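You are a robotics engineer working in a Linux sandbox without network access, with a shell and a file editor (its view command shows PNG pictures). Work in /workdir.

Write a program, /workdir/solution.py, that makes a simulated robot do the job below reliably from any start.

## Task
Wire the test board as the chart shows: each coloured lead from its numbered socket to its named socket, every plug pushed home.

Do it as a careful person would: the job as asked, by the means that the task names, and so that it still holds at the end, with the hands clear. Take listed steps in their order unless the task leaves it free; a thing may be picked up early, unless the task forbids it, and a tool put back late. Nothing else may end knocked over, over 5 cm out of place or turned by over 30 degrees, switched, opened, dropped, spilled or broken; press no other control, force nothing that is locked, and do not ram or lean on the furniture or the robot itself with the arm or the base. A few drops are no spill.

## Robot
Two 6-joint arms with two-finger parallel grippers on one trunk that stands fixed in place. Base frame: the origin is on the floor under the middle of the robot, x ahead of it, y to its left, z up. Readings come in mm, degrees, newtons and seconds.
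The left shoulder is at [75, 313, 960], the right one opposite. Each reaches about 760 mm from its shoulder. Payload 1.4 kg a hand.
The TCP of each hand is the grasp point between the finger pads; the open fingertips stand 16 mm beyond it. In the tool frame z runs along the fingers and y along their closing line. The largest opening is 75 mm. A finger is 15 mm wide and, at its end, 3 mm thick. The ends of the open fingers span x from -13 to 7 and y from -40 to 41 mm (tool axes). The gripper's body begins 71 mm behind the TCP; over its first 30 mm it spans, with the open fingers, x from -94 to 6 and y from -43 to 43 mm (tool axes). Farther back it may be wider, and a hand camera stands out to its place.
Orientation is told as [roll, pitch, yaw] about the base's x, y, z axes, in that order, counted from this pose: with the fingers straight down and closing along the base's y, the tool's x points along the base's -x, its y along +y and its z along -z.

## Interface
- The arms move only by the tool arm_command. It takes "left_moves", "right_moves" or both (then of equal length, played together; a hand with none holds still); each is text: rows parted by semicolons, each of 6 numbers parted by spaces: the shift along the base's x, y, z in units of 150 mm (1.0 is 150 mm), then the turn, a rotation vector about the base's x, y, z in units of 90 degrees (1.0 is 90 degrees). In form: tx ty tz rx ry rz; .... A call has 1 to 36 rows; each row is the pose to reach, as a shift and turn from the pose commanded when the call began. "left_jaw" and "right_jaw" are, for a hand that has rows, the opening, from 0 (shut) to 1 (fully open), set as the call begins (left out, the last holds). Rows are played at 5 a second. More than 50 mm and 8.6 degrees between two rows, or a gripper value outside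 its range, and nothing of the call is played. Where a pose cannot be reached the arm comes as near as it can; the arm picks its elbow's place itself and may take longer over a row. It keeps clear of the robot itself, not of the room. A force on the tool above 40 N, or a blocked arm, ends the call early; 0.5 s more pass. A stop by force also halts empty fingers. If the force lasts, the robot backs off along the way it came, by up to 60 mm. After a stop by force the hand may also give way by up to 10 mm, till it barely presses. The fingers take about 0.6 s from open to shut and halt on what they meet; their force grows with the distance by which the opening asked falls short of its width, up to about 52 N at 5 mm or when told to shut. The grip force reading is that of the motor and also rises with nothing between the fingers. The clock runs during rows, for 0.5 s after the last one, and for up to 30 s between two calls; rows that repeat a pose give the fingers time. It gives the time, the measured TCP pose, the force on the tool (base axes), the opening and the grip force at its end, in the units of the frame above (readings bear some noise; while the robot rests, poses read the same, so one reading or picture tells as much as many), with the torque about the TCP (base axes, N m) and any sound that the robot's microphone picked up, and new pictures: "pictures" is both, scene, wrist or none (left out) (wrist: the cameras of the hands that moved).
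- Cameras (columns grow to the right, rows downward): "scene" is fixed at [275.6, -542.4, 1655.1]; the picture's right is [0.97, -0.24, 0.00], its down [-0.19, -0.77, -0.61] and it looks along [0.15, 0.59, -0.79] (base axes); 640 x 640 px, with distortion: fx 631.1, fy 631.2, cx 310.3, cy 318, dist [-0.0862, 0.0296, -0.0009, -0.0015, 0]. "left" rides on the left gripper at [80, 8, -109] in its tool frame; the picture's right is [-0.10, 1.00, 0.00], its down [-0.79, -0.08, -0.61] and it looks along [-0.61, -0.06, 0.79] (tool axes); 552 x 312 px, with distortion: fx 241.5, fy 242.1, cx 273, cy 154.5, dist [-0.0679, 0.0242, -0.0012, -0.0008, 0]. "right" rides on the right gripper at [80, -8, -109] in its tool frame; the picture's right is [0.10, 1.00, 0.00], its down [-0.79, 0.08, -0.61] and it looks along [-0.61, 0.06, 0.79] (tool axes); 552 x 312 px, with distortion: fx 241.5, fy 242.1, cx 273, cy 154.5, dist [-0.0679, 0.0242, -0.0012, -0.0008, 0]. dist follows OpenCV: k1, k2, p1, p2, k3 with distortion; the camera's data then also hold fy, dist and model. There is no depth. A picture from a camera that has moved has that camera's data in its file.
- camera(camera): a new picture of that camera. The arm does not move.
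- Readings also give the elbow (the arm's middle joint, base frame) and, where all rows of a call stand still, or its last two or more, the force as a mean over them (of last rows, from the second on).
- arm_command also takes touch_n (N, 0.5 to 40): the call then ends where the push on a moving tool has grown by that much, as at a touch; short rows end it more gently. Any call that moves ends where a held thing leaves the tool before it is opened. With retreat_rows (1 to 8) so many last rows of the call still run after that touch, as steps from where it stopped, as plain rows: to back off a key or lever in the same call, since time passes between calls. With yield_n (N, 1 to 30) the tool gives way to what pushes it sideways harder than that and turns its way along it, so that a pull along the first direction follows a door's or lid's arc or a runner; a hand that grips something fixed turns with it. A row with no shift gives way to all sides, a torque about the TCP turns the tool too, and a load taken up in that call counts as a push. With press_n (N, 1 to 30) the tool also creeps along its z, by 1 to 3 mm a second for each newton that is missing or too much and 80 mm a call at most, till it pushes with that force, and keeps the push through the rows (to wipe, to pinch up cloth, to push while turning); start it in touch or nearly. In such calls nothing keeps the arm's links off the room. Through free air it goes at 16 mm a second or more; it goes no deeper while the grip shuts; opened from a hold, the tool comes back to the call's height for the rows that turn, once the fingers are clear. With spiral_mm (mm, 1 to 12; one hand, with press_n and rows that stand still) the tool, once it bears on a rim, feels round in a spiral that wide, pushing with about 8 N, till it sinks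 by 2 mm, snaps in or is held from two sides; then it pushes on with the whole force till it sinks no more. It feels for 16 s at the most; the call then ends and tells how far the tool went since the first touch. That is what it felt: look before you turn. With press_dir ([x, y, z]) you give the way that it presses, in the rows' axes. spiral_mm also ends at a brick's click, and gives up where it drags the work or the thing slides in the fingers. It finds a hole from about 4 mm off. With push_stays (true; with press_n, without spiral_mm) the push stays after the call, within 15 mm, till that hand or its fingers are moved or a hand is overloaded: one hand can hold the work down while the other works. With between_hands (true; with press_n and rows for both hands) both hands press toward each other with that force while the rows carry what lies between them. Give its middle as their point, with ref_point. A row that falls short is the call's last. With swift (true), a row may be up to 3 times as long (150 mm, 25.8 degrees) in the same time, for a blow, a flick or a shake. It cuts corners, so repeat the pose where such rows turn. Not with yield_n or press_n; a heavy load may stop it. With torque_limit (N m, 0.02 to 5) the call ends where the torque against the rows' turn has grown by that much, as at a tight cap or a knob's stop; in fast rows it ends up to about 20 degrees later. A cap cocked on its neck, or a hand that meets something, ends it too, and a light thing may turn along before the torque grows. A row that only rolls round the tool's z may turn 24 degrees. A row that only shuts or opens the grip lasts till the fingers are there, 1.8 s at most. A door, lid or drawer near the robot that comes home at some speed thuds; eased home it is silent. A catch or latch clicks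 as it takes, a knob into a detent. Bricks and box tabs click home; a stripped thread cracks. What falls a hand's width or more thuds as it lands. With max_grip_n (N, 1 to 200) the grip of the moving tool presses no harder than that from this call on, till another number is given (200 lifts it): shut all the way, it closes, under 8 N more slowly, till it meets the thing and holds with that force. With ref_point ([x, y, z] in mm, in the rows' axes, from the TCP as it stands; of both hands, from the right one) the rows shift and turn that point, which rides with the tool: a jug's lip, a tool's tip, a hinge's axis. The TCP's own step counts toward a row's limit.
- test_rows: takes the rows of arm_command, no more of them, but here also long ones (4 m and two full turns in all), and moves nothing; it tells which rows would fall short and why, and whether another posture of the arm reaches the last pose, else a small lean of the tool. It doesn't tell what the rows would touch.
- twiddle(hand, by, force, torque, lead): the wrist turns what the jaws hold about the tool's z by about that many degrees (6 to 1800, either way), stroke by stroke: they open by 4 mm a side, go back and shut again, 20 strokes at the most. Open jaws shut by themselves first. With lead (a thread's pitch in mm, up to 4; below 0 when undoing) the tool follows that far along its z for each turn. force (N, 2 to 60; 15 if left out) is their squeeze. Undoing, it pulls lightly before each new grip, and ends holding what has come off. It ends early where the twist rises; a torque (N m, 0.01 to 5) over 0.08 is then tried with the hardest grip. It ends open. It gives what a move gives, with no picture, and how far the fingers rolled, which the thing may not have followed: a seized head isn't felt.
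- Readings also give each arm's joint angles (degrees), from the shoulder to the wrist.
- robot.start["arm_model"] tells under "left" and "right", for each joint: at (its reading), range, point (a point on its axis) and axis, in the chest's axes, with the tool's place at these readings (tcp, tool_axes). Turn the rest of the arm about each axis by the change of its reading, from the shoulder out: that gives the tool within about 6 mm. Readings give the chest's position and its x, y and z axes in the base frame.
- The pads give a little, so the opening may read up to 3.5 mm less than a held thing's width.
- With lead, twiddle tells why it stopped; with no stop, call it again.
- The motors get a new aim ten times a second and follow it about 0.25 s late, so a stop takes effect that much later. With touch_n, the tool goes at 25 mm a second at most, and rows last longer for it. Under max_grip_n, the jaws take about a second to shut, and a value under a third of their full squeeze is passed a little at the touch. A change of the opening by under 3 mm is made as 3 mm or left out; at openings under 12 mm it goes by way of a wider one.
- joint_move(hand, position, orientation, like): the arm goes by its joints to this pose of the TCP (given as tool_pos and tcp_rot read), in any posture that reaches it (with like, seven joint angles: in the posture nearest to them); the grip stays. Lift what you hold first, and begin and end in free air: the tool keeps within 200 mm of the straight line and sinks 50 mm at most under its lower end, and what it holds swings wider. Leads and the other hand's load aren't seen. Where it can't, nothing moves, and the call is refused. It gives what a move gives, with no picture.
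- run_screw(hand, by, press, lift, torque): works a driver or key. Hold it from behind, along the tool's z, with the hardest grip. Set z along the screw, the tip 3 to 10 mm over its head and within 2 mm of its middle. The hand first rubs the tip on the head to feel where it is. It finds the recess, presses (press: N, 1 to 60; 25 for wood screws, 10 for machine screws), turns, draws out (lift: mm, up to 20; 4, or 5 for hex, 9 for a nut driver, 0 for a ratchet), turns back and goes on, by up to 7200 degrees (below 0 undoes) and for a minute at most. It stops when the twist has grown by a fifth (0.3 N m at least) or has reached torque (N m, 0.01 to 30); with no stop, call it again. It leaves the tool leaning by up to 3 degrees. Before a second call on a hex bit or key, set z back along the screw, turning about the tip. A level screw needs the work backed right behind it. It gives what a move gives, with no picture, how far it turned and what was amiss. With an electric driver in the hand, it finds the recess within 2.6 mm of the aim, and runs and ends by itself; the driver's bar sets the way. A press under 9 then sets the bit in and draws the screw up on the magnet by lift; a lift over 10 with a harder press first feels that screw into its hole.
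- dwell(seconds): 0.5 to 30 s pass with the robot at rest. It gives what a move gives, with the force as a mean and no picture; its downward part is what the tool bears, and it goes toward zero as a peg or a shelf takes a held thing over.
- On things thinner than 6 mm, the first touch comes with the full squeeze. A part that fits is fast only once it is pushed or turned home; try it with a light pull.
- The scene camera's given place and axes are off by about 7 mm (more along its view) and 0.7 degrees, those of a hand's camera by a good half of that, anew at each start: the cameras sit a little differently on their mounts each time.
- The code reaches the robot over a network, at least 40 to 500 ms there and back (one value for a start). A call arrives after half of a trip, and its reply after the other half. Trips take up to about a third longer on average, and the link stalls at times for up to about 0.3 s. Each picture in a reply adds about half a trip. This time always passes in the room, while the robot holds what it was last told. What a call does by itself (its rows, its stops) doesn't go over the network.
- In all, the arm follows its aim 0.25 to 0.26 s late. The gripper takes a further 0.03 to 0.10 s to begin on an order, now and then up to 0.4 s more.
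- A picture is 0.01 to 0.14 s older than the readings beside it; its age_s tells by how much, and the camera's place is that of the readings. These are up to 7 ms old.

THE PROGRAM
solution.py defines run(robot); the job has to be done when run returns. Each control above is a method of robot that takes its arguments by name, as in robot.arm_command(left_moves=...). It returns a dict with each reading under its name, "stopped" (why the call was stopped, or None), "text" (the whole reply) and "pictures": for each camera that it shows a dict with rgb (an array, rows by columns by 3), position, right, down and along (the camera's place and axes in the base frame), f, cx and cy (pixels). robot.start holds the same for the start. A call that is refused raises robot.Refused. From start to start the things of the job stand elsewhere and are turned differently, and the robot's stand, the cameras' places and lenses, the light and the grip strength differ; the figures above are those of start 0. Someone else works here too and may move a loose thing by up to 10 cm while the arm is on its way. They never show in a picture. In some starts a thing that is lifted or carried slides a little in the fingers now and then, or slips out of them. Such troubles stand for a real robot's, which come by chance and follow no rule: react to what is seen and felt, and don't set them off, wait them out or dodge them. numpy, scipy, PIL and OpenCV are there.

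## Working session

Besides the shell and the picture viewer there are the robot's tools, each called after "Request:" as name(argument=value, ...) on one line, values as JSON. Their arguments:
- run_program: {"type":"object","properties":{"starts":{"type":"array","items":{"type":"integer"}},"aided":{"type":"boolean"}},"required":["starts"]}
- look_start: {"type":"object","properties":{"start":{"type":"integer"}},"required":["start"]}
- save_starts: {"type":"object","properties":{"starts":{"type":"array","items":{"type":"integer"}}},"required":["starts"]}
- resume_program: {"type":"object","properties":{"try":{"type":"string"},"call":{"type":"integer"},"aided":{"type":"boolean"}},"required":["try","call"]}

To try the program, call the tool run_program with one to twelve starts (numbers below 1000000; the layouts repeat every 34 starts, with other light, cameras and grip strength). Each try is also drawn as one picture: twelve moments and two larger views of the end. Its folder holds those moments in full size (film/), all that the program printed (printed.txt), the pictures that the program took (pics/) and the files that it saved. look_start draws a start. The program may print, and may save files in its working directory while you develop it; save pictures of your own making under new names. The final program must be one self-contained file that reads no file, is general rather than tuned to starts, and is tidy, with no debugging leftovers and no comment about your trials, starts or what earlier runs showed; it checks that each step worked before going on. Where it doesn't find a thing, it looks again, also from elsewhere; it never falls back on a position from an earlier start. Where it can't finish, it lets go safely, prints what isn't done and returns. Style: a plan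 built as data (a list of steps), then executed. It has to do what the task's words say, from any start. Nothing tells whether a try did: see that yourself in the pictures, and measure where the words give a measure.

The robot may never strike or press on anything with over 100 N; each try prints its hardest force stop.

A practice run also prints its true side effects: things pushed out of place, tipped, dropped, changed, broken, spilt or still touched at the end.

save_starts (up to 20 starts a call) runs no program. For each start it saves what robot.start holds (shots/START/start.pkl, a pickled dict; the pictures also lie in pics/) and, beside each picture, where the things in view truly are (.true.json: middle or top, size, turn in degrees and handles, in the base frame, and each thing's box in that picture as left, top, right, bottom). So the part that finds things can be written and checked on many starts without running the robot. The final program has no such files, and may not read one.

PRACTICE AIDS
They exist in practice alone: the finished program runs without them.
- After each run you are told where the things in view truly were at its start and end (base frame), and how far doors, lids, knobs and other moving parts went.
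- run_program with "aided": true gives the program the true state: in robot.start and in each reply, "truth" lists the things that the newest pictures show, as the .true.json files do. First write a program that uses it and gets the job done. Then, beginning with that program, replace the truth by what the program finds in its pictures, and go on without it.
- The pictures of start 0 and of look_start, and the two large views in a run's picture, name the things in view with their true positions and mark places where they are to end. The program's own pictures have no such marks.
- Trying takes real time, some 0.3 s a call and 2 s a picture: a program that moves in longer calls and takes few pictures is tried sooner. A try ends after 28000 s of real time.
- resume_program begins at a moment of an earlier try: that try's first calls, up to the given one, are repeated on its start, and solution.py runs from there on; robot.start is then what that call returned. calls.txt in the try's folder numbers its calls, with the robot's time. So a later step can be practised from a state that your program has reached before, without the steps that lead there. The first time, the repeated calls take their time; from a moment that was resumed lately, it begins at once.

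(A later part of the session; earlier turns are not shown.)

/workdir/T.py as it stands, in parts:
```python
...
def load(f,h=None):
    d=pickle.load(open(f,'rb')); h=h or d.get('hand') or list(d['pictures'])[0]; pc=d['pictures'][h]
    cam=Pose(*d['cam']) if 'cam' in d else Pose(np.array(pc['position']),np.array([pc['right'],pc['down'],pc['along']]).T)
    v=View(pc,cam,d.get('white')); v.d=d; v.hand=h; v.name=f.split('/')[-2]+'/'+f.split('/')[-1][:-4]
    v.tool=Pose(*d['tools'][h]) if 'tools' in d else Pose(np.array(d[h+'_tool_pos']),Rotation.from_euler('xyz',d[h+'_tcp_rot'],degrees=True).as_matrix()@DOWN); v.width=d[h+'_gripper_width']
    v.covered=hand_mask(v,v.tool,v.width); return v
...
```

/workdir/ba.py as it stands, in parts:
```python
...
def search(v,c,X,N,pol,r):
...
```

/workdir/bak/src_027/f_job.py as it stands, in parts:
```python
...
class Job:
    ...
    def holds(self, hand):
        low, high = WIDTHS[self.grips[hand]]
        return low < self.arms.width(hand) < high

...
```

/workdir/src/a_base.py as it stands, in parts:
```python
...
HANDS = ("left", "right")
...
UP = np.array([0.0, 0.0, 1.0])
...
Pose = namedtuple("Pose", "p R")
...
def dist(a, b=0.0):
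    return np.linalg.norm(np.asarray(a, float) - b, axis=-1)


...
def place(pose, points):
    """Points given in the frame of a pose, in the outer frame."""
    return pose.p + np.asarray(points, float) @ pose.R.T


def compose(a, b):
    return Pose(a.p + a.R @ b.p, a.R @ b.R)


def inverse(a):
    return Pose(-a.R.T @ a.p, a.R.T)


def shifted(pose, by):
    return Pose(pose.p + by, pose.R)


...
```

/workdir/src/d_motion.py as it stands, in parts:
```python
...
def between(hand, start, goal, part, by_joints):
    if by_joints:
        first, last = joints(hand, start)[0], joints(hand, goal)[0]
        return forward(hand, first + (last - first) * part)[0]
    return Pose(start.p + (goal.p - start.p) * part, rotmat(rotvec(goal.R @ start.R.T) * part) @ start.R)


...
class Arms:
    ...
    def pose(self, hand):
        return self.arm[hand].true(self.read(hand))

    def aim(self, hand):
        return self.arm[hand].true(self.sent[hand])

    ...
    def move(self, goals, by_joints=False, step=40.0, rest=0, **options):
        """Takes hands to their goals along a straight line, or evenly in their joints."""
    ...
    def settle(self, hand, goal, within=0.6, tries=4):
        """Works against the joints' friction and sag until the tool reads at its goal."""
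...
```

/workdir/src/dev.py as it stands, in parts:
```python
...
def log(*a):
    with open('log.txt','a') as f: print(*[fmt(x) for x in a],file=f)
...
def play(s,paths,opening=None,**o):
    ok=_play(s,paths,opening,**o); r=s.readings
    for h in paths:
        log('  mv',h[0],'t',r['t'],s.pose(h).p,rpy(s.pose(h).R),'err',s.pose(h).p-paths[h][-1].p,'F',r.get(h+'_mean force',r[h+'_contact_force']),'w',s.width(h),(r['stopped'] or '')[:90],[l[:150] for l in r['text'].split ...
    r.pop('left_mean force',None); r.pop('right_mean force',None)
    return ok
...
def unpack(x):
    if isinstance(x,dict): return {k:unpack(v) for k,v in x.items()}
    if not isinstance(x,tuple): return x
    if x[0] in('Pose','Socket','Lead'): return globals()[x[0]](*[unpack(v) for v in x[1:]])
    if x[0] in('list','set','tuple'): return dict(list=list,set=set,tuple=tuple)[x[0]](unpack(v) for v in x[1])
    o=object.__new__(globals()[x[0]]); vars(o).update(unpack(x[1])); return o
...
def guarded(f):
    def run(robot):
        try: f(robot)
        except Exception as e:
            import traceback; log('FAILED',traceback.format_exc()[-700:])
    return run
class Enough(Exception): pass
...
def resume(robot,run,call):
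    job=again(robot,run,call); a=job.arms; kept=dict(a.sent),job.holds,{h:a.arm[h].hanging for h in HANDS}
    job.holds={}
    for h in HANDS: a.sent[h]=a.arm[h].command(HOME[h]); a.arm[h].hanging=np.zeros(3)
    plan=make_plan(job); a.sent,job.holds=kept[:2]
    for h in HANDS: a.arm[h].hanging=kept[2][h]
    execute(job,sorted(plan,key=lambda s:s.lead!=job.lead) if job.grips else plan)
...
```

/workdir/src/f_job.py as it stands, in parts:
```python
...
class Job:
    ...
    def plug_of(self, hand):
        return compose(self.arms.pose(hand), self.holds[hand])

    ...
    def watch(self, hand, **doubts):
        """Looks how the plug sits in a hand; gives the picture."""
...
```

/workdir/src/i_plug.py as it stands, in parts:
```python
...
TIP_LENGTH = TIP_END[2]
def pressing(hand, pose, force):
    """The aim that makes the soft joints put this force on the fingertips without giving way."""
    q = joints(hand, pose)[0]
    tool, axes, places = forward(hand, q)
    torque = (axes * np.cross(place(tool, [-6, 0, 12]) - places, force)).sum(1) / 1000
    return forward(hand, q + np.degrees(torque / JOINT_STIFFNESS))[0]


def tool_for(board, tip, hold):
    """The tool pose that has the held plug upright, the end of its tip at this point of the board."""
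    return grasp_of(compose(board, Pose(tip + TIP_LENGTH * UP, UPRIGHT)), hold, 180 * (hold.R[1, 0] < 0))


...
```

```bash
cd /workdir; cat src/c_see.py; cat S K I; cat build.sh
```

```text
# ---------------------------------------------------------------- colours
# As shares of the white of the board's labels.

COLOURS = {"red": (0.82, 0.28, 0.27), "green": (0.27, 0.64, 0.38), "blue": (0.27, 0.45, 0.80),
           "orange": (0.95, 0.55, 0.25), "purple": (0.53, 0.34, 0.74), "brown": (0.53, 0.35, 0.25),
           "white": (1.0, 1.0, 1.0), "yellow": (1.02, 0.86, 0.26)}


def label_white(view, board):
    """The colours that this picture gives to the white of the number labels."""
    spots = [mouth(Socket(False, index)) * [1, 1, 0] + [NUMBER_LABEL[:, 0].mean(), y, 0]
             for index in range(SOCKETS) for y in (-11, 11)]
    pixels = view.pixels(place(board, spots))
    return view.sample(pixels)[view.shows(pixels)]


def unlike(shades, colour, light=0.45):
    """How far shades are from a colour; brightness counts less than hue."""
    ratio = np.log((shades + 0.05) / np.add(colour, 0.05))
    level = ratio.mean(-1)
    return np.hypot(dist(ratio, level[..., None]) / 0.25, level / light)


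# ---------------------------------------------------------------- the chart
# Its frame: origin in the middle of the card's foot, z up the card, y to its left, x out of its back.

Lead = namedtuple("Lead", "colour numbered named")

CHART_LEAN, CHART_PITCH = 30.0, 50.0
CHART_CARD = ((-5.0, -220.0, 0.0), (150.0, 220.0, 320.0))
CHART_ROWS = ((83.0, 14.5), (231.0, 11.5))  # each row's height on the card, and half that of its squares
CHART_SQUARES = np.array([[(0.0, ((SOCKETS - 1) / 2 - index) * CHART_PITCH, z) for index in range(SOCKETS)]
                          for z, _ in CHART_ROWS])
CHART_PAPER = CHART_SQUARES[:, :, None] + np.array([[0, CHART_PITCH / 2, 0], [0, -CHART_PITCH / 2, 0]])


def chart_model(eye):
    rows = []
    for squares, (_, half) in zip(CHART_SQUARES, CHART_ROWS):
        for middle, side, t in itertools.product(squares, (1, -1), (-8, 8)):
            rows += [np.r_[middle + [0, side * 14.5, t], UP], np.r_[middle + [0, t, side * half], 0, 1, 0]]
    points, along = np.split(np.array(rows), 2, axis=1)
    return Edges(points, along, np.ones((len(eye), len(points))), None)


def read_chart(view, board):
    """The chart's pose, and the colour of each of its squares against its paper (nan where it doesn't show)."""
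    feet = place(board, np.stack(np.mgrid[170:380:8, -260:261:8, -15:-14], -1).reshape(-1, 3))
    found = []
    for yaw in range(-35, 36, 5):
        R = board.R @ rz(yaw) @ ry(CHART_LEAN)
        pixels = view.pixels(feet[:, None, None] + CHART_SQUARES @ R.T)
        beside = view.pixels(feet[:, None, None, None] + CHART_PAPER @ R.T)
        squares, paper = view.sample(pixels), view.sample(beside)
        contrast = dist(paper, squares[..., None, :]).min(-1) - dist(paper[..., 0, :], paper[..., 1, :])
        score = (contrast.clip(-30, 60) * view.shows(pixels) * view.shows(beside).all(-1)).sum((1, 2))
        found += [(score[k], feet[k], R) for k in np.argsort(-score)[:2]]
    _, p, R = max(found, key=lambda item: item[0])
    starts = p + CHART_PITCH * np.arange(-2, 3)[:, None] * R[:, 1]
    p, R, support = fit_poses([view], starts, np.tile(R, (5, 1, 1)), chart_model, Pose(p, R),
                              spread_of([15, 100, 8], 4, R), (6, 5, 4, 3, 2, 2))
    chart = Pose(p[support.argmax()], R[support.argmax()])
    pixels, beside = view.pixels(place(chart, CHART_SQUARES)), view.pixels(place(chart, CHART_PAPER))
    shown = view.shows(pixels) & view.shows(beside).all(-1) & (support.max() > 60)
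    return chart, np.where(shown[..., None], view.sample(pixels) / view.sample(beside).mean(2), np.nan)


def leads_of(squares):
    """The leads that the chart's two rows of coloured squares ask for; None if a square is in doubt."""
    if np.isnan(squares).any():
        return None
    costs = [np.array([unlike(row, colour) for colour in COLOURS.values()]) for row in squares]
    orders = [linear_sum_assignment(cost)[1] for cost in costs]
    if any((cost.argmin(1) != order).any() for cost, order in zip(costs, orders)):
        return None
    return [Lead(colour, Socket(False, int(low)), Socket(True, int(high))) for colour, low, high in zip(COLOURS, *orders)]


# ---------------------------------------------------------------- finding plugs

Plug = namedtuple("Plug", "pose support")

PLUG_MIDDLE = np.array([0.0, 0.0, -12.0])
PLUG_REACHES = (5, 4, 3, 2, 2, 1.5, 1.5)


def spot_plugs(view, plane, half, colour, turns, count, shaded=False):
    """Where a plane shows something like a plug: a coloured body with a black boot.

    The search covers half mm each way along the plane's x and y, with the plug turned by any of
    turns from x. Gives the bodies' middles and the ways that they point.
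    """
    cell = 1.5
    flat = np.stack(np.mgrid[-half[0] - 30:half[0] + 30:cell, -half[1] - 30:half[1] + 30:cell, 0:1], -1)[:, :, 0]
    pixels = view.pixels(place(plane, flat))
    shades, shown = view.sample(pixels) / view.white, view.shows(pixels)
    like = np.float32(np.exp(-unlike(shades, COLOURS[colour], 0.9 if shaded else 0.45) ** 2 / 2) * shown)
    dark = np.float32(np.clip((0.55 - shades.max(-1)) / 0.3, 0, 1) * shown)
    around = np.stack(np.mgrid[-30:30.1:cell, -30:30.1:cell], -1)
    scores = []
    for turn in turns:
        x, y = np.moveaxis(around @ rz(turn)[:2, :2], -1, 0)
        y = np.abs(y)

        def mean(image, inside):
            return cv2.filter2D(image, -1, np.float32(inside) / inside.sum())

        body = mean(like, (np.abs(x) < 10) & (y < 6)) - 0.6 * mean(like, (np.abs(x) < 14) & (y > 12) & (y < 17))
        boot = mean(dark, (np.abs(x + 16.5) < 3.5) & (y < 3)) - 0.7 * mean(dark, (np.abs(x + 19) < 5) & (y > 8) & (y < 12))
        if shaded and colour == "white":
            body = 1 - mean(dark, (x > -10) & (x < 20) & (y < 12)) - mean(np.float32(~shown), (np.abs(x + 17) < 8) & (y < 8))
        scores.append(np.maximum(body, 0) * (np.maximum(boot, 0) + 0.1))
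    scores = np.array(scores)
    best, which = scores.max(0), scores.argmax(0)
    rows, columns = np.nonzero((best == cv2.dilate(best, np.ones((11, 11)))) & (best > 0.015))
    return [(place(plane, flat[i, j]), plane.R @ rz(turns[which[i, j]])[:, 0])
            for i, j in sorted(zip(rows, columns), key=lambda at: -best[at])[:count]]


def plug_at(middle, tip, wide):
    """The pose of a plug from its body's middle, the way its tip points and about that of its wide side."""
    narrow = unit(np.cross(tip, wide))
    R = np.c_[np.cross(narrow, tip), narrow, tip]
    return Pose(middle - R @ PLUG_MIDDLE, R)


def fit_plug(views, starts, spread, reaches=PLUG_REACHES):
    """The best fit of a plug from several starting poses, each with this spread."""
    p, R = np.array([pose.p for pose in starts]), np.array([pose.R for pose in starts])
    p, R, support = fit_poses(views, p, R, plug_model, Pose(p, R), spread, reaches)
    best = support.argmax()
    return Plug(Pose(p[best], R[best]), support[best])


def plug_shades(view, plug):
    """The colours of a plug's body, on the face that the camera sees best, of its boot and of its tip; nan if hidden."""
    eye = (view.pose.p - plug.p) @ plug.R
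    out = np.eye(3)[np.abs(eye[:2]).argmax()]
    across, face = np.cross(out, UP), out * np.sign(eye)
    shades = []
    for offset, half, heights in ((face * BODY[1], 3, (-7, -12, -17)), (face * 3, 1, (-27, -28.5, -30)),
                                  (face * TIP[1], 1.5, (3.5, 5, 6.5))):
        points = np.array([offset + t * across + z * UP for t in (-half, 0, half) for z in heights])
        pixels = view.pixels(place(plug, points))
        shown = view.shows(pixels) & ~(box_hides(eye, points, BODY[0] - 1, BODY[1] + 1) & (half < 3))
        shades.append(np.median(view.sample(pixels)[shown], 0) / view.white if shown.sum() > 4 else np.full(3, np.nan))
    return shades


def looks_like(view, plug, colour, ground=None):
    """Whether what shows of a plug at this pose has the right colours."""
    body, boot, end = plug_shades(view, plug)
    rivals = COLOURS if ground is None else {**COLOURS, "ground": ground}
    return (unlike(body, COLOURS[colour]) < 1.2 and min(rivals, key=lambda name: unlike(body, rivals[name])) == colour
            and not boot.min() > 0.5 * body.min() + 0.15 and not unlike(end, COLOURS["white"]) > 1.5)


def might_be(view, plug, colour):
    """Whether what shows of a plug at this pose has about the right hue and a dark boot, in any light."""
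    body, boot, _ = plug_shades(view, plug)
    seen, wanted = (np.divide(shade, np.mean(shade) + 0.01) - 1 for shade in (body, COLOURS[colour]))
    seen, wanted = seen - seen.mean(), wanted - wanted.mean()
    hue = dist(seen) < 0.3 if colour == "white" else unit(seen) @ unit(wanted) > 0.88 and dist(seen) > 0.3 * dist(wanted)
    return hue and not boot.min() > 0.6 * body.max() + 0.1


def lying_plugs(view, colour, middle, half, z, rough=False):
    """The plugs of one colour that lie about a place on ground of height z, the clearest first."""
    plugs = []
    for spot, tip in spot_plugs(view, Pose(np.r_[middle[:2], z + 9], np.eye(3)), half, colour, range(0, 360, 15), 5):
        starts = [plug_at(spot - 2 * UP + step * tip, rz(turn) @ tip, np.cross(UP, tip))
                  for step in (-4, 0, 4) for turn in (-10, 10)]
        plug = fit_plug([view], starts, spread_of([6, 6, 6], 15) if rough else spread_of([5, 5, 1.5], [5, 5, 12]))
        around = view.pixels(spot + np.array([rz(turn) @ [32, 0, -9] for turn in range(0, 360, 20)]))
        if (plug.support > 38 and looks_like(view, plug.pose, colour, np.median(view.sample(around), 0) / view.white)
                and all(dist(plug.pose.p, other.pose.p) > 10 for other in plugs)):
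            plugs.append(plug)
    return sorted(plugs, key=lambda plug: -plug.support)


def crossing(eyes, points, guess):
    """Where the lines from eyes through points come nearest to each other; the guess settles what they leave open."""
    across = [np.eye(3) - np.outer(way, way) for way in unit(np.subtract(points, eyes))]
    return np.linalg.solve(sum(across) + 0.002 * np.eye(3), sum(a @ eye for a, eye in zip(across, eyes)) + 0.002 * guess)


def sight_axes(view, point):
    """Axes for a plane that faces the camera at a point: x downward, z along the line of sight."""
    way = unit(point - view.pose.p)
    level = unit(np.cross(way, -UP))
    return np.c_[np.cross(level, way), level, way]


def hanging_plug(view, colour, middle, half):
    """The plug that hangs near a place, within half mm (up or down, sideways); None if there is none.

    Its distance and roll are rough.
    """
    def fitted(boot, ways, scales):
        sight = unit(boot - view.pose.p)
        starts = [plug_at(view.pose.p + scale * (boot - view.pose.p) + 16.5 * way, way, rotmat(roll * way) @ np.cross(way, sight))
                  for scale in scales for way in ways for roll in (0.3, 1.3, 2.3)]
        return fit_plug([view], starts, spread_of([4, 4, 20], 9, sight_axes(view, boot)), (6, 5, 4, 3, 2, 2, 1.5, 1.5))

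    facing, plugs = unit((middle - view.pose.p) * [1, 1, 0]), []
    plane = Pose(middle, np.c_[-UP, np.cross(facing, -UP), facing])
    for spot, tip in spot_plugs(view, plane, half, colour, range(-75, 76, 15), 4, True):
        ways = [tip, unit(tip + facing), unit(tip - facing)] + [rotmat(turn * facing) @ -UP for turn in (0, 0.3, -0.3)]
        plug = fitted(spot - 16.5 * tip, ways, (0.9, 1.1))
        plugs += [plug, fitted(place(plug.pose, [0, 0, -28.5]), [plug.pose.R[:, 2]], (0.8, 0.9, 1.0, 1.1, 1.25))]
    return max((plug for plug in plugs if plug.support > 36 and might_be(view, plug.pose, colour)),
               key=lambda plug: plug.support, default=None)


def roll_misfit(view, middle, rolls):
    """How badly the run of shades across a plug's body and tip suits each of these turns about its axis."""
    tip, sight = rolls[0, :, 2], middle - view.pose.p
    across = unit(np.cross(tip, sight))
    x = np.arange(-13.0, 13.1, 0.3)
    slope = abs(unit(sight) @ tip)
    total = 0.0
    for half, radius, heights, worth in ((BODY[1], 0.9, (9 - 12 * slope) * np.linspace(-1, 1, 15), 1.0),
                                         (TIP[1], 0.3, np.linspace(15.5, 19, 5), 0.6)):
        reach = x[np.abs(x) < dist(half) + 2.5]
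        profile = view.sample(view.pixels(middle + heights[:, None, None] * tip + reach[:, None] * across)).mean(0)
        corners = (half - radius) * [(1, 1, 0), (1, -1, 0), (-1, -1, 0), (-1, 1, 0)] @ np.swapaxes(rolls, 1, 2)
        depth = corners @ unit(sight)
        seen = corners @ across / (1 + depth / dist(sight))
        inner = np.take_along_axis(seen, depth.argmin(1)[:, None], 1)[:, 0] * (1 + radius / dist(half))
        edges = np.stack([seen.min(1) - radius, inner, seen.max(1) + radius], -1)
        shift, scale, blur = np.array(list(itertools.product(np.arange(-1.2, 1.3, 0.15), (0.985, 1.0, 1.015), (0.4, 0.6, 0.85)))).T[..., None, None]
        steps = ndtr((reach - (edges[:, None, :, None] * scale + shift)) / blur)
        basis = -np.diff(steps, axis=-2, prepend=1, append=0)
        alike = np.outer([0, 1, -1, 0], [0, 1, -1, 0]) * 0.3 + 1e-3 * np.eye(4)
        pull = basis @ profile
        error = (profile ** 2).sum() - (pull * np.linalg.solve(basis @ np.swapaxes(basis, -1, -2) + alike, pull)).sum((-1, -2))
        total = total + worth * np.log(error.min(1) / len(reach) + 4)
    return total


def plug_from(views, plugs):
    """The pose of a plug that was found in pictures from different sides; its roll may be a quarter turn off."""
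    eyes, middles = np.array([view.pose.p for view in views]), np.array([place(plug, PLUG_MIDDLE) for plug in plugs])
    middle = crossing(eyes, middles, middles[-1])
    sights = unit(middles - eyes)
    normals = unit(np.cross(sights, [plug.R[:, 2] for plug in plugs]))
    tip = unit(np.linalg.solve(normals.T @ normals + 0.005 * np.eye(3), plugs[-1].R[:, 2]))
    rolls = np.array([plug_at(middle, tip, plugs[-1].R[:, 0]).R @ rz(angle) for angle in range(0, 180, 3)])
    seen = [point + sight * ((middle - point) @ sight) for point, sight in zip(middles, sights)]
    misfit = sum(roll_misfit(*pair, rolls) for pair in zip(views, seen))
    return plug_at(seen[-1], tip, rolls[misfit.argmin(), :, 0])


def plug_near(view, guess, colour, doubt, depth=None, turn=3.0):
    """The plug within about doubt of a guess, or None. It lies at the guess's height, unless a doubt in depth is given."""
    axes = sight_axes(view, guess.p) if depth else np.eye(3)
    steps = np.linspace(-doubt, doubt, 2 * int(np.ceil(doubt / 3.5)) + 1)
    p = guess.p + np.array(list(itertools.product(steps, steps, (0,)))) @ axes.T
    R = np.tile(guess.R, (len(p), 1, 1))
    p, R, support = fit_poses([view], p, R, plug_model, Pose(p, R), spread_of([3, 3, depth or 1], turn, axes), PLUG_REACHES)
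    for k in np.argsort(-support)[:8]:
        if support[k] > 20 and might_be(view, Pose(p[k], R[k]), colour):
            return Plug(Pose(p[k], R[k]), support[k])
    return None


def held_plug(view, tool, held, across=0.4, along=2.0, slant=1.5):
    """Where the plug sits in the fingers, from about where it sat; the numbers tell how unsure that is."""
    guess = compose(tool, held)
    closing = tool.R[:, 1]
    axes = np.c_[closing, np.cross(guess.R[:, 2], closing), guess.R[:, 2]]
    steps, turns = (np.linspace(-1.3, 1.3, 2 * int(doubt / size) + 3) * doubt for doubt, size in ((along, 2), (slant, 5)))
    p, R = (np.array(part) for part in zip(*((guess.p + step * axes[:, 2], rotmat(np.radians(turn) * closing) @ guess.R)
                                             for step in steps for turn in turns)))
    p, R, support = fit_poses([view], p, R, plug_model, guess, spread_of([0.7, across, along], [slant, 1.5, 1.5], axes), PLUG_REACHES)
    best = support.argmax()
    return Plug(compose(inverse(tool), Pose(p[best], R[best])), support[best])
#!/bin/bash
# S run [n]: step summary of a run
grep -E '^(KEEP|STEPFAIL|END|FAILED)' /workdir/runs/$1/log.txt | awk '/^KEEP/{ if($3!=c){printf "\n%s(%s):",$3,substr($4,1,1); c=$3}; printf " %s@%s",substr($2,1,4),$6; next} /^STEPFAIL/{gsub(/[][\047,]/,""); n=NF; printf "!%s<%s>",$n=="move"?$(n-1)".move":$n,substr($4" "$5" "$6" "$7,1,14); next} {print}' | cut -c1-${2:-420}
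#!/bin/bash
# K run call [tail n] [regex] [width]: the log of the step that began at that call
awk -v c=$2 '/^KEEP/{on=($6==c)} on' /workdir/runs/$1/log.txt | grep -v '\[\]$' | grep -vE '^ *(~|\^|File|Traceback|raise|$)' | grep -E "${4:-.}" | tail -n ${3:-30} | sed -E 's/\.0([],) ])/\1/g; s/, / /g; s/ plug.//g; s/[()\x27]//g; s/^ +//; s/ +$//; s/ [0-9.]+s / /; s/ t [0-9.]+ / /' | cut -c1-${5:-170}
#!/bin/bash
# I run call [head n]: compact log of an insertion
./K $1 $2 999 'mv|tip_from|held|look|fit_board|clear_s' 230 | sed -E 's/^(mv . \[[-0-9. ]+\]) \[[-0-9. ]+\] err \[[-0-9. ]+\]/\1/' | awk '/^tip_from/{printf " tip%s %s %s",$2,$3,$4; next} {printf "\n%s",$0}' | sed -E 's/ w 15\.[0-9]//' | head -${3:-40}
#!/bin/bash
# build.sh [experiment.py]: dev build; build.sh final: final build
cd /workdir
if [ "$1" = final ]; then cat src/[a-z]_*.py > solution.py; else cat src/[a-z]_*.py src/dev.py $1 > solution.py; fi
python3 -c "import solution"
```

```bash
cd /workdir; cat src/a_base.py; sed -n 1,400p src/b_fit.py
```

```text
"""Wires the test board as its chart shows.

Lengths are in mm, angles in degrees, forces in N, all in the robot's base frame unless told.
"""
import itertools
import time
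from collections import namedtuple

import cv2
import numpy as np
from scipy.optimize import least_squares, linear_sum_assignment
from scipy.spatial.transform import Rotation
from scipy.special import ndtr

HANDS = ("left", "right")
SIDE = {"left": 1, "right": -1}
OTHER = {"left": "right", "right": "left"}
UP = np.array([0.0, 0.0, 1.0])
TABLE_Z = 740.0

Pose = namedtuple("Pose", "p R")


class Failed(Exception):
    """A step did not do what it should."""


# ---------------------------------------------------------------- geometry

def unit(v):
    v = np.asarray(v, float)
    return v / np.maximum(np.linalg.norm(v, axis=-1, keepdims=True), 1e-9)


def dist(a, b=0.0):
    return np.linalg.norm(np.asarray(a, float) - b, axis=-1)


def wrap(angle, period=360.0):
    return (angle + period / 2) % period - period / 2


def heading(v):
    return np.degrees(np.arctan2(v[1], v[0]))


def rx(a):
    c, s = np.cos(np.radians(a)), np.sin(np.radians(a))
    return np.array([[1, 0, 0], [0, c, -s], [0, s, c]])


def ry(a):
    c, s = np.cos(np.radians(a)), np.sin(np.radians(a))
    return np.array([[c, 0, s], [0, 1, 0], [-s, 0, c]])


def rz(a):
    c, s = np.cos(np.radians(a)), np.sin(np.radians(a))
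    return np.array([[c, -s, 0], [s, c, 0], [0, 0, 1]])


def rotvec(R):
    return Rotation.from_matrix(R).as_rotvec()


def rotmat(v):
    return Rotation.from_rotvec(v).as_matrix()


def angle_of(R):
    return np.degrees(np.arccos(np.clip((np.trace(R) - 1) / 2, -1, 1)))


def place(pose, points):
    """Points given in the frame of a pose, in the outer frame."""
    return pose.p + np.asarray(points, float) @ pose.R.T


def compose(a, b):
    return Pose(a.p + a.R @ b.p, a.R @ b.R)


def inverse(a):
    return Pose(-a.R.T @ a.p, a.R.T)


def shifted(pose, by):
    return Pose(pose.p + by, pose.R)


DOWN = np.diag([-1.0, 1.0, -1.0])


def pointing(yaw, tilt):
    """Tool axes with the fingers raised by tilt from straight down toward yaw, camera below."""
    return rz(yaw) @ ry(-tilt) @ DOWN


# ---------------------------------------------------------------- the arms

JOINT_RANGE = np.array([[-148, 173], [-88, 118], [14, 175], [-88, 88], [2, 178], [-118, 118]], float)
JOINT_STIFFNESS = np.array([200.0, 400.0, 200.0, 15.0, 15.0, 15.0])  # N m per radian
UPPER_ARM, FOREARM, WRIST_DROP = 264.0, np.array([245.0, 0.0, 60.0]), 74.0
WRIST_TO_TCP = np.array([44.0, 0.0, 166.3])


def shoulder(hand):
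    return np.array([60.0, 300.0 * SIDE[hand], 960.0])


def forward(hand, q):
    """The tool's pose, and each joint's axis and place, at joint angles q."""
    s = SIDE[hand]
    swing = rz(-s * q[0])
    p2 = shoulder(hand) + 20 * swing[:, 0]
    p3 = p2 + UPPER_ARM * (swing @ ry(q[1]))[:, 2]
    p4 = p3 + swing @ ry(q[1] + q[2] - 90) @ FOREARM
    r4 = swing @ ry(q[1] + q[2] + q[3] - 180)
    wrist = p4 - WRIST_DROP * r4[:, 2]
    r5 = r4 @ rx(s * (q[4] - 90))
    R = r5 @ rz(s * q[5]) @ DOWN
    axes = np.array([-s * UP, swing[:, 1], swing[:, 1], swing[:, 1], s * r4[:, 0], s * r5[:, 2]])
    return Pose(wrist + R @ WRIST_TO_TCP, R), axes, np.array([shoulder(hand), p2, p3, p4, wrist, wrist])


def joints(hand, pose):
    """Joint angles for a tool pose, and a number above 0 if it is too far away."""
    s = SIDE[hand]
    d = pose.p - pose.R @ WRIST_TO_TCP - shoulder(hand)
    azimuth = heading(d)
    m = rz(-azimuth) @ pose.R @ DOWN
    pitch = -np.arctan2(m[0, 2], m[2, 2])
    lean, roll = np.degrees([-np.arcsin(np.clip(m[1, 2], -1, 1)), np.arctan2(m[1, 0], m[1, 1])])
    r = np.hypot(d[0], d[1]) - 20 - WRIST_DROP * np.sin(pitch)
    z = d[2] + WRIST_DROP * np.cos(pitch)
    fore = dist(FOREARM)
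    cosine = (r * r + z * z - UPPER_ARM ** 2 - fore ** 2) / (2 * UPPER_ARM * fore)
    bend = np.arccos(np.clip(cosine, -1, 1))
    q2 = np.degrees(np.arctan2(r, z) - np.arctan2(fore * np.sin(bend), UPPER_ARM + fore * np.cos(bend)))
    q3 = np.degrees(bend + np.arctan2(FOREARM[2], FOREARM[0]))
    q = np.array([-s * azimuth, q2, q3, 180 - np.degrees(pitch) - q2 - q3, 90 + s * lean, s * roll])
    return q, max(cosine - 1, 0.0)


# ---------------------------------------------------------------- pictures

class View:
    """One picture with its camera."""

    def __init__(self, picture, pose, white=None):
        self.pose, self.white = pose, white
        self.rgb = np.asarray(picture["rgb"], np.float32)
        self.focal = np.array([picture["f"], picture.get("fy", picture["f"])], float)
        self.centre = np.array([picture["cx"], picture["cy"]], float)
        self.dist = np.asarray(picture.get("dist", np.zeros(5)), float)
        self.covered = np.zeros(self.rgb.shape[:2], np.uint8)

    def pixels(self, points):
        """Where points show; those behind or far beside the camera land outside the picture."""
        c = (np.asarray(points, float) - self.pose.p) @ self.pose.R
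        depth = np.maximum(c[..., 2], 1e-3)
        x, y = np.clip(c[..., 0] / depth, -2, 2), np.clip(c[..., 1] / depth, -2, 2)
        k1, k2, p1, p2, k3 = self.dist
        r2 = x * x + y * y
        gain = 1 + r2 * (k1 + r2 * (k2 + r2 * k3))
        u = x * gain + 2 * p1 * x * y + p2 * (r2 + 2 * x * x)
        v = y * gain + p1 * (r2 + 2 * y * y) + 2 * p2 * x * y
        return np.stack([u, v], -1) * self.focal + self.centre

    def rays(self, pixels):
        pixels = np.asarray(pixels, float)
        K = np.array([[self.focal[0], 0, self.centre[0]], [0, self.focal[1], self.centre[1]], [0, 0, 1]])
        flat = cv2.undistortPoints(pixels.reshape(-1, 1, 2), K, self.dist)[:, 0]
        return unit(np.c_[flat, np.ones(len(flat))] @ self.pose.R.T).reshape(pixels.shape[:-1] + (3,))

    def inside(self, pixels, margin=0.0):
        size = np.array(self.rgb.shape[1::-1])
        return ((pixels >= margin) & (pixels <= size - 1 - margin)).all(-1)

    def cover(self, corners):
        """Leaves out the part of the picture that a solid with these corners covers."""
        cv2.fillConvexPoly(self.covered, cv2.convexHull(self.pixels(corners).round().astype(np.int32)), 1)

    def cover_box(self, frame, low, high):
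        corners = place(frame, np.stack(np.meshgrid(*np.linspace(low, high, 7).T), -1).reshape(-1, 3))
        near = self.inside(self.pixels(corners), -100)
        if near.any():
            self.cover(corners[near])

    def shows(self, pixels):
        return self.inside(pixels, 1) & (self.sample(pixels, self.covered) == 0)

    def sample(self, pixels, image=None):
        image = self.rgb if image is None else image
        flat = np.asarray(pixels, np.float32).reshape(-1, 2)
        grid = np.zeros((len(flat) // 1024 + 1, 1024, 2), np.float32)
        grid.reshape(-1, 2)[:len(flat)] = flat
        values = cv2.remap(image, grid, None, cv2.INTER_LINEAR, borderMode=cv2.BORDER_REPLICATE)
        return values.reshape((-1,) + image.shape[2:])[:len(flat)].reshape(pixels.shape[:-1] + image.shape[2:])


# ---------------------------------------------------------------- fitting models to edges

Edges = namedtuple("Edges", "points along weight bright")


def box_hides(eye, points, low, high):
    """Whether a box lies between the eye and the points (all in the box's frame)."""
    way = eye - points
    way = np.where(np.abs(way) < 1e-6, 1e-6, way)
    a, b = (np.asarray(low) - points) / way, (np.asarray(high) - points) / way
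    enter, leave = np.minimum(a, b).max(-1), np.maximum(a, b).min(-1)
    return (leave > np.maximum(enter, 0)) & (enter < 1)


def trace_edges(view, points, along, reach, bright=None):
    """Seeks the picture's edge across each model edge.

    Gives the offset in pixels, its strength, the strength right on the model's edge, and how
    the offset follows a move of the point. With bright (a step toward the brighter side), only
    edges of that sense count.
    """
    at = view.pixels(points)
    tangent = unit(view.pixels(points + 0.3 * along) - at)
    normal = tangent[..., ::-1] * [1, -1]
    slope = np.stack([((view.pixels(points + 0.3 * axis) - at) * normal).sum(-1) / 0.3 for axis in np.eye(3)], -1)
    pace = max(0.5, reach / 8)
    count = int(np.ceil(reach / pace)) + 1
    offsets = np.arange(-count, count + 1) * pace
    line = at[..., None, :] + normal[..., None, :] * offsets[:, None]
    colour = sum(view.sample(line + k * tangent[..., None, :]) for k in (-1.2, 0.0, 1.2)) / 3
    change = colour[..., 2:, :] - colour[..., :-2, :]
    strength = np.sqrt((change ** 2).sum(-1))
    if bright is not None:
        sense = np.sign((slope * bright).sum(-1))[..., None]
        strength = strength * (change.sum(-1) * sense >= 0)
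    offsets = offsets[1:-1]
    best = (np.sqrt(strength) * (1 - 0.4 * (offsets / offsets[-1]) ** 2)).argmax(-1).clip(1, len(offsets) - 2)
    before, peak, after = (np.take_along_axis(strength, best[..., None] + k, -1)[..., 0] for k in (-1, 0, 1))
    offset = offsets[best] + pace * np.clip(0.5 * (before - after) / np.minimum(before - 2 * peak + after, -1e-3), -1, 1)
    seen = view.inside(at, 2)
    return offset, peak * seen, strength[..., count - 1] * seen, slope


def fit_poses(views, p, R, model, prior, spread, reaches):
    """Refines many poses of a model at once.

    model(eye) gives the edges that show from eye, in the model's frame. The poses are drawn
    toward prior, whose spread is a 6 by 6 matrix (mm and radians). Gives places, axes and
    each pose's support in the pictures.
    """
    precision = np.linalg.inv(spread)
    for reach in reaches:
        away = np.c_[p - prior.p, rotvec(R @ np.swapaxes(prior.R, -1, -2))]
        normal, pull = np.tile(precision, (len(p), 1, 1)), -away @ precision
        support = -0.5 * np.einsum("hi,ij,hj->h", away, precision, away)
        for view in views:
            edges = model(np.einsum("hji,hj->hi", R, view.pose.p - p))
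            turned = [None if v is None else v @ np.swapaxes(R, 1, 2) for v in (edges.points, edges.along, edges.bright)]
            points = turned[0] + p[:, None]
            offset, strength, on_edge, slope = trace_edges(view, points, turned[1], reach, turned[2])
            weight = edges.weight * (view.sample(view.pixels(points), view.covered) == 0)
            support += (weight * (np.log1p(on_edge / 6) - 0.6)).sum(1)
            scale = max(0.4, reach / 3)
            weight = weight * strength ** 2 / (strength ** 2 + 64) / (scale ** 2 + offset ** 2)
            jacobian = np.concatenate([slope, np.cross(turned[0], slope)], -1)
            normal += np.einsum("hn,hni,hnj->hij", weight, jacobian, jacobian)
            pull += np.einsum("hn,hni->hi", weight * offset, jacobian)
        step = np.linalg.solve(normal, pull[..., None])[..., 0]
        p, R = p + step[:, :3], rotmat(step[:, 3:]) @ R
    return p, R, support


def spread_of(mm, degrees, axes=np.eye(3)):
    """The spread of a pose, from standard deviations along and about the given axes."""
    frame = np.kron(np.eye(2), axes)
    return frame @ np.diag(np.r_[np.ones(3) * mm, np.radians(np.ones(3) * degrees)] ** 2) @ frame.T


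# ---------------------------------------------------------------- the hand in its own camera
# Points on the open finger at +y, in the tool's frame.

FINGER_OUTSIDE = np.array([(4.5, 40.9, 14.5), (4.5, 45.3, -9.5), (4.5, 62.0, -50.0)])
FINGER_INSIDE = np.array([(-8.5, 37.5, 11.5), (-15.5, 37.5, 0.5), (-26.5, 37.5, -14.5), (-40.5, 37.5, -36.5)])
FINGER_END = np.array([4.5, 39.2, 15.8])
OPEN = 75.0


def hand_mask(view, tool, width):
    """The pixels that the camera's own gripper covers."""
    tip = np.r_[FINGER_OUTSIDE[:2], FINGER_INSIDE[:2], [FINGER_END, (4.5, 37.5, 15.8)]]
    root = np.r_[FINGER_OUTSIDE[1:], FINGER_INSIDE[1:], [(4.5, 63, -70), (-58, 37.5, -55)]]
    parts = [(part - [0, (OPEN - width) / 2, 0]) * [1, s, 1] for part in (tip, root) for s in (1, -1)]
    parts.append(np.array(list(itertools.product((4.5,), (-20 - width * 0.6, 20 + width * 0.6), (-60, -125)))))
    mask = np.zeros(view.rgb.shape[:2], np.uint8)
    for part in parts:
        cv2.fillConvexPoly(mask, cv2.convexHull(view.pixels(place(tool, part)).round().astype(np.int32)), 1)
    return cv2.dilate(mask, np.ones((3, 3), np.uint8))


def fit_mount(pictures, mount):
    """The camera's true pose on its tool, from the outline of the open fingers."""
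    rows = []
    for s in (1, -1):
        for line, out in ((FINGER_OUTSIDE * [1, s, 1], s), (FINGER_INSIDE * [1, s, 1], -s)):
            rows += [np.r_[a + t * (b - a), unit(b - a), 0, out, 0]
                     for a, b in zip(line, line[1:]) for t in np.linspace(0.15, 0.85, 6)]
        rows += [np.r_[FINGER_END * [1, s, 1], 0, 1, 0, UP]] * 4
    points, along, bright = np.split(np.array(rows), 3, axis=1)
    starts = mount.p + np.array(list(itertools.product((-5.0, 0.0, 5.0), repeat=3)))
    p, R, support = fit_poses([View(picture, mount) for picture in pictures], starts, np.tile(np.eye(3), (27, 1, 1)),
                              lambda eye: Edges(points - mount.p, along, np.ones((len(eye), len(points))), bright),
                              Pose(mount.p, np.eye(3)), spread_of(4, 0.2), (8, 6, 4, 3, 2, 1.5, 1.5))
    best = support.argmax()
    return compose(inverse(Pose(p[best] - R[best] @ mount.p, R[best])), mount)


# ---------------------------------------------------------------- the board
# Its frame: origin on the wood under the middle of the numbered row, x toward the named row, y along the rows.

SOCKETS = 8
PITCH, NAMED_X, SOCKET_Z, BOARD_Z = 42.0, 95.0, 22.0, TABLE_Z + 15
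BAR = np.array([[-14.0, -167.0, 0.0], [14.0, 167.0, SOCKET_Z]])
BLOCK = np.array([[-12.0, -13.0, 0.0], [12.0, 13.0, SOCKET_Z]])
WOOD = np.array([[-54.0, -179.0], [163.0, 179.0]])
NUMBER_LABEL = np.array([[-41.0, -15.0], [-19.0, 15.0]])
NAME_LABEL = np.array([[57.0, -20.0], [73.0, 20.0]])
HOLE = np.array([[-4.35, -6.0], [4.35, 6.0]])

Socket = namedtuple("Socket", "named index")


def mouth(socket):
    """The middle of a socket's opening, in the board's frame."""
    return np.array([NAMED_X * socket.named, ((SOCKETS - 1) / 2 - socket.index) * PITCH, SOCKET_Z])


def board_edges():
    rows = []

    def outline(corners, z, inside_bright, sides, count):
        (x0, y0), (x1, y1) = corners[0][:2], corners[1][:2]
        for t in (np.arange(count) + 0.7) / (count + 0.4):
            x, y = x0 + t * (x1 - x0), y0 + t * (y1 - y0)
            for side, point, inward in (("f", (x0, y), (1, 0)), ("b", (x1, y), (-1, 0)),
                                        ("r", (x, y0), (0, 1)), ("l", (x, y1), (0, -1))):
                if side in sides:
                    rows.append([*point, z, inward[1], inward[0], 0, *np.multiply(inward, inside_bright), 0])

    for index in range(SOCKETS):
        near, far = mouth(Socket(False, index))[:2], mouth(Socket(True, index))[:2]
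        outline(NUMBER_LABEL + near, 0, 1, "fbrl", 4)
        outline(NAME_LABEL + near, 0, 1, "fb", 4)
        outline(HOLE + far, SOCKET_Z, -1, "fbrl", 3)
        outline(BLOCK[:, :2] + far, SOCKET_Z, 1, "brl", 3)
    outline(BAR, 0, -1, "f", 24)
    outline(BAR, SOCKET_Z, -1, "b", 24)
    outline(BAR, SOCKET_Z, -1, "rl", 4)
    return np.split(np.array(rows, float), 3, axis=1)


BOARD_EDGES = board_edges()


def board_model(eye):
    points, along, bright = BOARD_EDGES
    boxes = [BAR] + [BLOCK + mouth(Socket(True, index)) * [1, 1, 0] for index in range(SOCKETS)]
    hidden = np.any([box_hides(eye[:, None], points, low + 0.6, high - 0.6) for low, high in boxes], 0)
    return Edges(points, along, 1.0 - hidden, bright)


def fit_board(view, guess, doubt=4.0):
    """The board as this picture shows it, from a guess good to about doubt, and its support."""
    steps = (-1.5, 0, 1.5)
    starts = guess.p + doubt * np.array(list(itertools.product(steps, steps, (0,))))
    p, R, support = fit_poses([view], starts, np.tile(guess.R, (len(starts), 1, 1)), board_model, guess,
                              spread_of(2 * doubt, doubt / 2), (7, 6, 5, 4, 3, 2, 1.5, 1.5))
    best = support.argmax()
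    return Pose(p[best], R[best]), support[best]


def seek_board(view):
    """Finds the board anywhere on the table, by its blue bar and white labels on brown wood.

    The camera may look some degrees off its readings, so several leans of it are tried.
    """
    warmth = np.log((view.rgb[..., 0] + 8) / (view.rgb[..., 2] + 8))
    warmth = np.clip(warmth - np.median(warmth[view.covered == 0]), -0.5, 0.5) * (view.covered == 0)
    cell, half = 4.0, np.array([112.0, 200.0])
    around = np.stack(np.mgrid[-half[0]:half[0]:cell, -half[1]:half[1]:cell], -1)
    kernels = {}
    for yaw in range(-18, 19, 3):
        x, y = np.moveaxis(around @ rz(yaw)[:2, :2], -1, 0)
        on_wood = (x > WOOD[0, 0]) & (np.abs(y) < WOOD[1, 1])
        label = (x > NUMBER_LABEL[0, 0]) & (x < NUMBER_LABEL[1, 0]) & (np.abs(wrap(y - PITCH / 2, PITCH)) < NUMBER_LABEL[1, 1])
        label |= (x > NAME_LABEL[0, 0]) & (x < NAME_LABEL[1, 0])
        low = on_wood * ((x < BAR[0, 0] - 2) | ((x > 42) & (x < 80))) - 2.0 * label * (np.abs(y) < 168)
        kernels[yaw] = (low.astype(np.float32), -np.float32((np.abs(x) < BAR[1, 0]) & (np.abs(y) < BAR[1, 1])))
    ground = np.stack(np.mgrid[120:780:cell, -480:600:cell], -1)
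    found = []
    for a, b in itertools.product(range(-8, 9, 4), repeat=2):
        lean = Pose(view.pose.p - rx(a) @ ry(b) @ view.pose.p, rx(a) @ ry(b))
        flats = []
        for z in (BOARD_Z, BOARD_Z + SOCKET_Z):
            pixels = view.pixels(place(lean, np.dstack([ground, np.full(ground.shape[:2], z)])))
            flats.append(np.float32(view.sample(pixels, np.float32(warmth)) * view.inside(pixels)))
        for yaw, pair in kernels.items():
            score = sum(cv2.matchTemplate(flat, kernel, cv2.TM_CCORR) for flat, kernel in zip(flats, pair))
            i, j = np.unravel_index(score.argmax(), score.shape)
            found.append((score[i, j], compose(lean, Pose(np.r_[ground[i, j] + half, BOARD_Z], rz(yaw)))))
    found.sort(key=lambda item: -item[0])
    best = max((fit_board(view, guess, 6.0) for _, guess in found[:6]), key=lambda item: item[1])[0]
    return max((fit_board(view, shifted(best, k * PITCH * best.R[:, 1])) for k in range(-3, 4)), key=lambda item: item[1])


# ---------------------------------------------------------------- the plug
# Its frame: origin in the middle of the body's shoulder, z toward the tip, x along the body's wider side.

BODY = np.array([[-8.0, -7.0, -24.0], [8.0, 7.0, 0.0]])
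TIP = np.array([[-5.25, -3.75, 0.0], [5.25, 3.75, 8.5]])
TIP_END = np.array([3.6, 2.9, 10.0])
ROUNDING, BOOT_END, BOOT_RADII = 1.2, -33.0, (4.5, 2.9)


def plug_edges():
    """Rows of point, direction, the normals of the two faces that meet there, and the rounding."""
    rows = []

    def edge(a, b, first, second, count, radius=0.0):
        first, second = unit(first), unit(second)
        for t in (np.arange(count) + 0.8) / (count + 0.6):
            rows.append(np.r_[a + t * (b - a) - radius * (first + second), unit(b - a), first, second, radius])

    for sx, sy in itertools.product((1, -1), repeat=2):
        for (low, high), count, radius in ((BODY, 6, ROUNDING), (TIP, 3, 0.0)):
            corner = high * [sx, sy, 0]
            edge(corner + UP * low[2], corner + UP * high[2], (sx, 0, 0), (0, sy, 0), count, radius)
    for axis, sign in itertools.product((0, 1), (1, -1)):
        out, across = sign * np.eye(3)[axis], np.eye(3)[1 - axis]
        for half, z, first, second, radius in ((BODY[1], BODY[0, 2], out, -UP, ROUNDING), (BODY[1], 0, out, UP, ROUNDING),
                                               (TIP[1], 0, out, out, 0.0), (TIP[1], TIP[1, 2], out, out + UP, 0.0),
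                                               (TIP_END, TIP_END[2], out + UP, UP, 0.0)):
            middle, span = out * half[axis] + UP * z, across * half[1 - axis]
            edge(middle - span, middle + span, first, second, 4 if radius else 3, radius)
    return np.split(np.array(rows), [3, 6, 9, 12], axis=1)


PLUG_EDGES = plug_edges()


def plug_model(eye):
    points, along, first, second, radius = PLUG_EDGES
    way = unit(eye[:, None] - points)
    facing = np.stack([(way * first).sum(-1), (way * second).sum(-1)])
    front, outline = facing.max(0), facing.min(0) < 0
    inner = 0.4 * np.clip(facing.min(0) / 0.2 - 1, 0, 1)
    weight = np.clip(front / 0.1, 0, 1) * np.where(outline | (first == second).all(1), 1.0, inner)
    grazing = unit(np.cross(way, along))
    grazing *= np.sign((grazing * (first + second)).sum(-1, keepdims=True))
    points = points + radius * np.where(outline[..., None], grazing, unit(first + second))
    sideways, toward = unit(np.cross(eye, UP))[:, None], unit(eye * [1, 1, 0])[:, None]
    t, sign = np.array([0.25, 0.55, 0.85] * 2)[:, None], np.repeat([1, -1], 3)[:, None]
    slant = sideways * sign * (BOOT_RADII[1] - BOOT_RADII[0]) + UP * (BOOT_END - BODY[0, 2])
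    boot = sideways * sign * BOOT_RADII[0] + UP * BODY[0, 2] + t * slant
    points = np.concatenate([points, boot, toward * BOOT_RADII[1] + UP * BOOT_END], 1)
    along = np.concatenate([np.broadcast_to(along, way.shape), unit(slant), sideways], 1)
    weight = np.c_[weight, np.ones((len(eye), len(t))), np.full(len(eye), 2.0)]
    for (low, high), margin in ((BODY, 0.7), (TIP, 0.3)):
        weight = weight * ~box_hides(eye[:, None], points, low + margin, high - margin)
    return Edges(points, along, weight, None)
```

```bash
cd /workdir; ./I 031_start4 100 30
```

```text
mv l [408.9 314.1 858.7] F [-2.44 -0.17 0.01]
mv r [376.8 155.7 993.6] F [-1.67 -5.46 0.45] w 12.9
mv l [406.1 314.5 829] F [0.14 -0.64 1.85]
look l 35 [green [386 173 991] 17 88 green [427 304 813] 90 1]
held_plug 50.32 [8 0.6 27.2] slant 35.29 lean 0.82 centre [415.2 315.1 813.7]
fit_board 220.94 d [-1 1.7 -0.2]
mv l [402.8 318 817.5] F [-0.11 -0.37 2.13]
mv l [400.7 317.5 815.7] F [1.85 -0.3 0.22]
mv l [399.4 316.8 813] F [-2.6 0.4 11.1] tip[-5.9 -0.2 -0.5]
mv l [400.1 317.1 812.9] F [-7 -0.4 10.9] tip[-5.1 0.1 -0.6]
mv l [401.1 316.9 812.9] F [-7.5 -0.9 10.3] tip[-4.2 -0.1 -0.6]
mv l [402.4 317.8 812.4] F [-5.6 -0.6 11.6] tip[-2.8 0.8 -1.1]
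mv l [403.2 317.2 812.7] F [-5.8 -0.1 8.8] tip[-2.1 0.1 -0.8]
mv l [404.8 317.4 812.6] F [-5.9 0.1 8.3] tip[-0.5 0.2 -0.9]
mv l [406.9 316.9 811.8] F [-2.7 -0.3 3.7] tip[1.7 -0.4 -1.6]
mv l [407.3 317 811.5] F [-0.6 0 5.6] tip[1.9 -0.3 -2]
mv l [407.7 317.1 811.2] F [-5.8 0 7.4] tip[2.1 -0.2 -2.3]
mv l [408.2 316.9 811] F [-4.1 -1.2 7.2] tip[2.5 -0.5 -2.4]
mv l [406.8 316.4 809.1] F [0.71 0.76 8.62]
mv l [406.1 316.8 808.1] F [-1.92 -0.13 14.23]
mv l [405.7 317.4 806] F [-3.8 -0.34 19.24]
mv l [405.1 317.4 805.1] F [-1.16 -0.16 18.95]
mv l [403.8 316.3 802.5] F [-2.22 0.2 21.63]
mv l [402.8 316.7 800.5] F [-0.26 0.22 21.54]
mv l [401.7 316.9 797.6] F [0.7 -0.11 22.19]
mv l [402 317 796] F [0.69 -0.1 24.97]
mv l [401.8 315.9 794.9] F [-1.78 0.61 29.58]
mv l [410.3 316.2 810.1] F [-0.3 -0.3 -2.6]
mv l [410.4 315.6 822.7] F [-0.3 0.7 -2]
```

```bash
cd /workdir; cat >> src/dev.py <<'EOF'
def which(robot):
    import glob,re
    best=None
    for f in sorted(glob.glob('/workdir/runs/*/log.txt'))[-150:]:
        for l in open(f):
            if l.startswith('KEEP'):
                m=re.search(r'call (\d+) real \S+ t (\S+)',l)
                if abs(float(m[2])-robot.start['t'])<0.06:
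                    run=f.split('/')[-2]; sent=unpack(pickle.load(open('/workdir/runs/%s/job%04d.pkl'%(run,int(m[1])),'rb')))[2]
                    d=sum(dist(sent[h].p,robot.start[h+'_tool_pos']) for h in HANDS)
                    if best is None or d<=best[0]: best=(d,run,int(m[1]))
    log('RESUME',best)
    return best[1:]
EOF
cat > exp.py <<'EOF'
def tap_rows(job, hand, board, hole, at, offset, force):
    arms=job.arms
    hover, low = (shifted(tool_for(board, hole + [*at, z], job.holds[hand]), offset) for z in (6, -3))
    lift = Pose(arms.pose(hand).p*[1,1,0]+offset*[1,1,0]+hover.p*UP, hover.R)
    return [lift, hover, hover, between(hand,hover,low,0.5,False), low, low, pressing(hand, low, -force/2*UP), pressing(hand, low, -force*UP), pressing(hand, low, -force*UP)]
def feel_for_opening(job, hand, board, hole, span):
    arms=job.arms
    goal = tool_for(board, hole + [-7, 0, 6], job.holds[hand])
    arms.settle(hand, goal, 0.7, 2)
    offset=arms.aim(hand).p-arms.pose(hand).p
    log('TAP offset',offset)
    for force in (2,5):
      for x in (-7,-7,-4.5,-3,-1.5,0,1.5,3,4.5,6):
        arms.play({hand:tap_rows(job,hand,board,hole,(x,0),offset,force)})
        tip=place(compose(inverse(board), job.plug_of(hand)), TIP_LENGTH * UP) - hole
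        log('TAP',force,x,tip,np.array(arms.readings[hand+'_contact_force']))
    job.move({hand: tool_for(board, hole + 15 * UP, job.holds[hand])}, step=12, rest=2)
    job.watch(hand, across=1.0, along=3.0, slant=3)
    raise Enough()
run=guarded(lambda r: resume(r,*which(r)))
EOF
./build.sh exp.py
```

```text
(no output)
```

Request:
resume_program(try="031_start4", call=100, aided=true)

```text
start 4: the program ran to its end; ended at 244 s after 0 calls; force stops 0; side effects: tb green lead a is still touched; tb green lead b is still touched; tb green lead is still touched; picture: runs/032_start4/film.png
truly, at the start (base frame, mm): red lead middle [316.0, -214.0, 743.0]; red plug middle [287.0, -117.0, 747.0], turned 4.0 degrees; red plug middle [329.0, -114.0, 747.0], turned 4.0 degrees; green lead middle [388.0, 521.0, 743.0]; green plug middle [373.0, 421.0, 747.0], turned -178.0 degrees; green plug middle [415.0, 425.0, 747.0], turned -176.0 degrees; blue lead middle [486.0, -224.0, 743.0]; blue plug middle [459.0, -127.0, 747.0], turned 4.0 degrees; blue plug middle [501.0, -124.0, 747.0], turned 4.0 degrees; orange lead middle [218.0, 534.0, 743.0]; orange plug middle [204.0, 434.0, 747.0], turned -176.0 degrees; orange plug middle [246.0, 437.0, 747.0], turned -176.0 degrees; purple lead middle [467.0, 499.0, 743.0]; purple plug middle [504.0, 404.0, 747.0], turned -146.0 degrees; purple plug middle [538.0, 428.0, 747.0], turned -147.0 degrees; brown lead middle [385.0, -177.0, 743.0]
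truly, at the end (base frame, mm): red lead middle [316.0, -214.0, 743.0]; red plug middle [287.0, -117.0, 747.0], turned 4.0 degrees; red plug middle [329.0, -114.0, 747.0], turned 4.0 degrees; green lead middle [433.0, 8.0, 1121.0]; green plug middle [391.0, -40.0, 1005.0], turned 8.0 degrees; green plug middle [436.0, 83.0, 1194.0], turned 130.0 degrees; blue lead middle [486.0, -224.0, 743.0]; blue plug middle [459.0, -127.0, 747.0], turned 4.0 degrees; blue plug middle [501.0, -124.0, 747.0], turned 4.0 degrees; orange lead middle [218.0, 534.0, 743.0]; orange plug middle [204.0, 434.0, 747.0], turned -176.0 degrees; orange plug middle [246.0, 437.0, 747.0], turned -176.0 degrees; purple lead middle [467.0, 499.0, 743.0]; purple plug middle [504.0, 404.0, 747.0], turned -146.0 degrees; purple plug middle [538.0, 428.0, 747.0], turned -147.0 degrees; brown lead middle [385.0, -177.0, 743.0]
```

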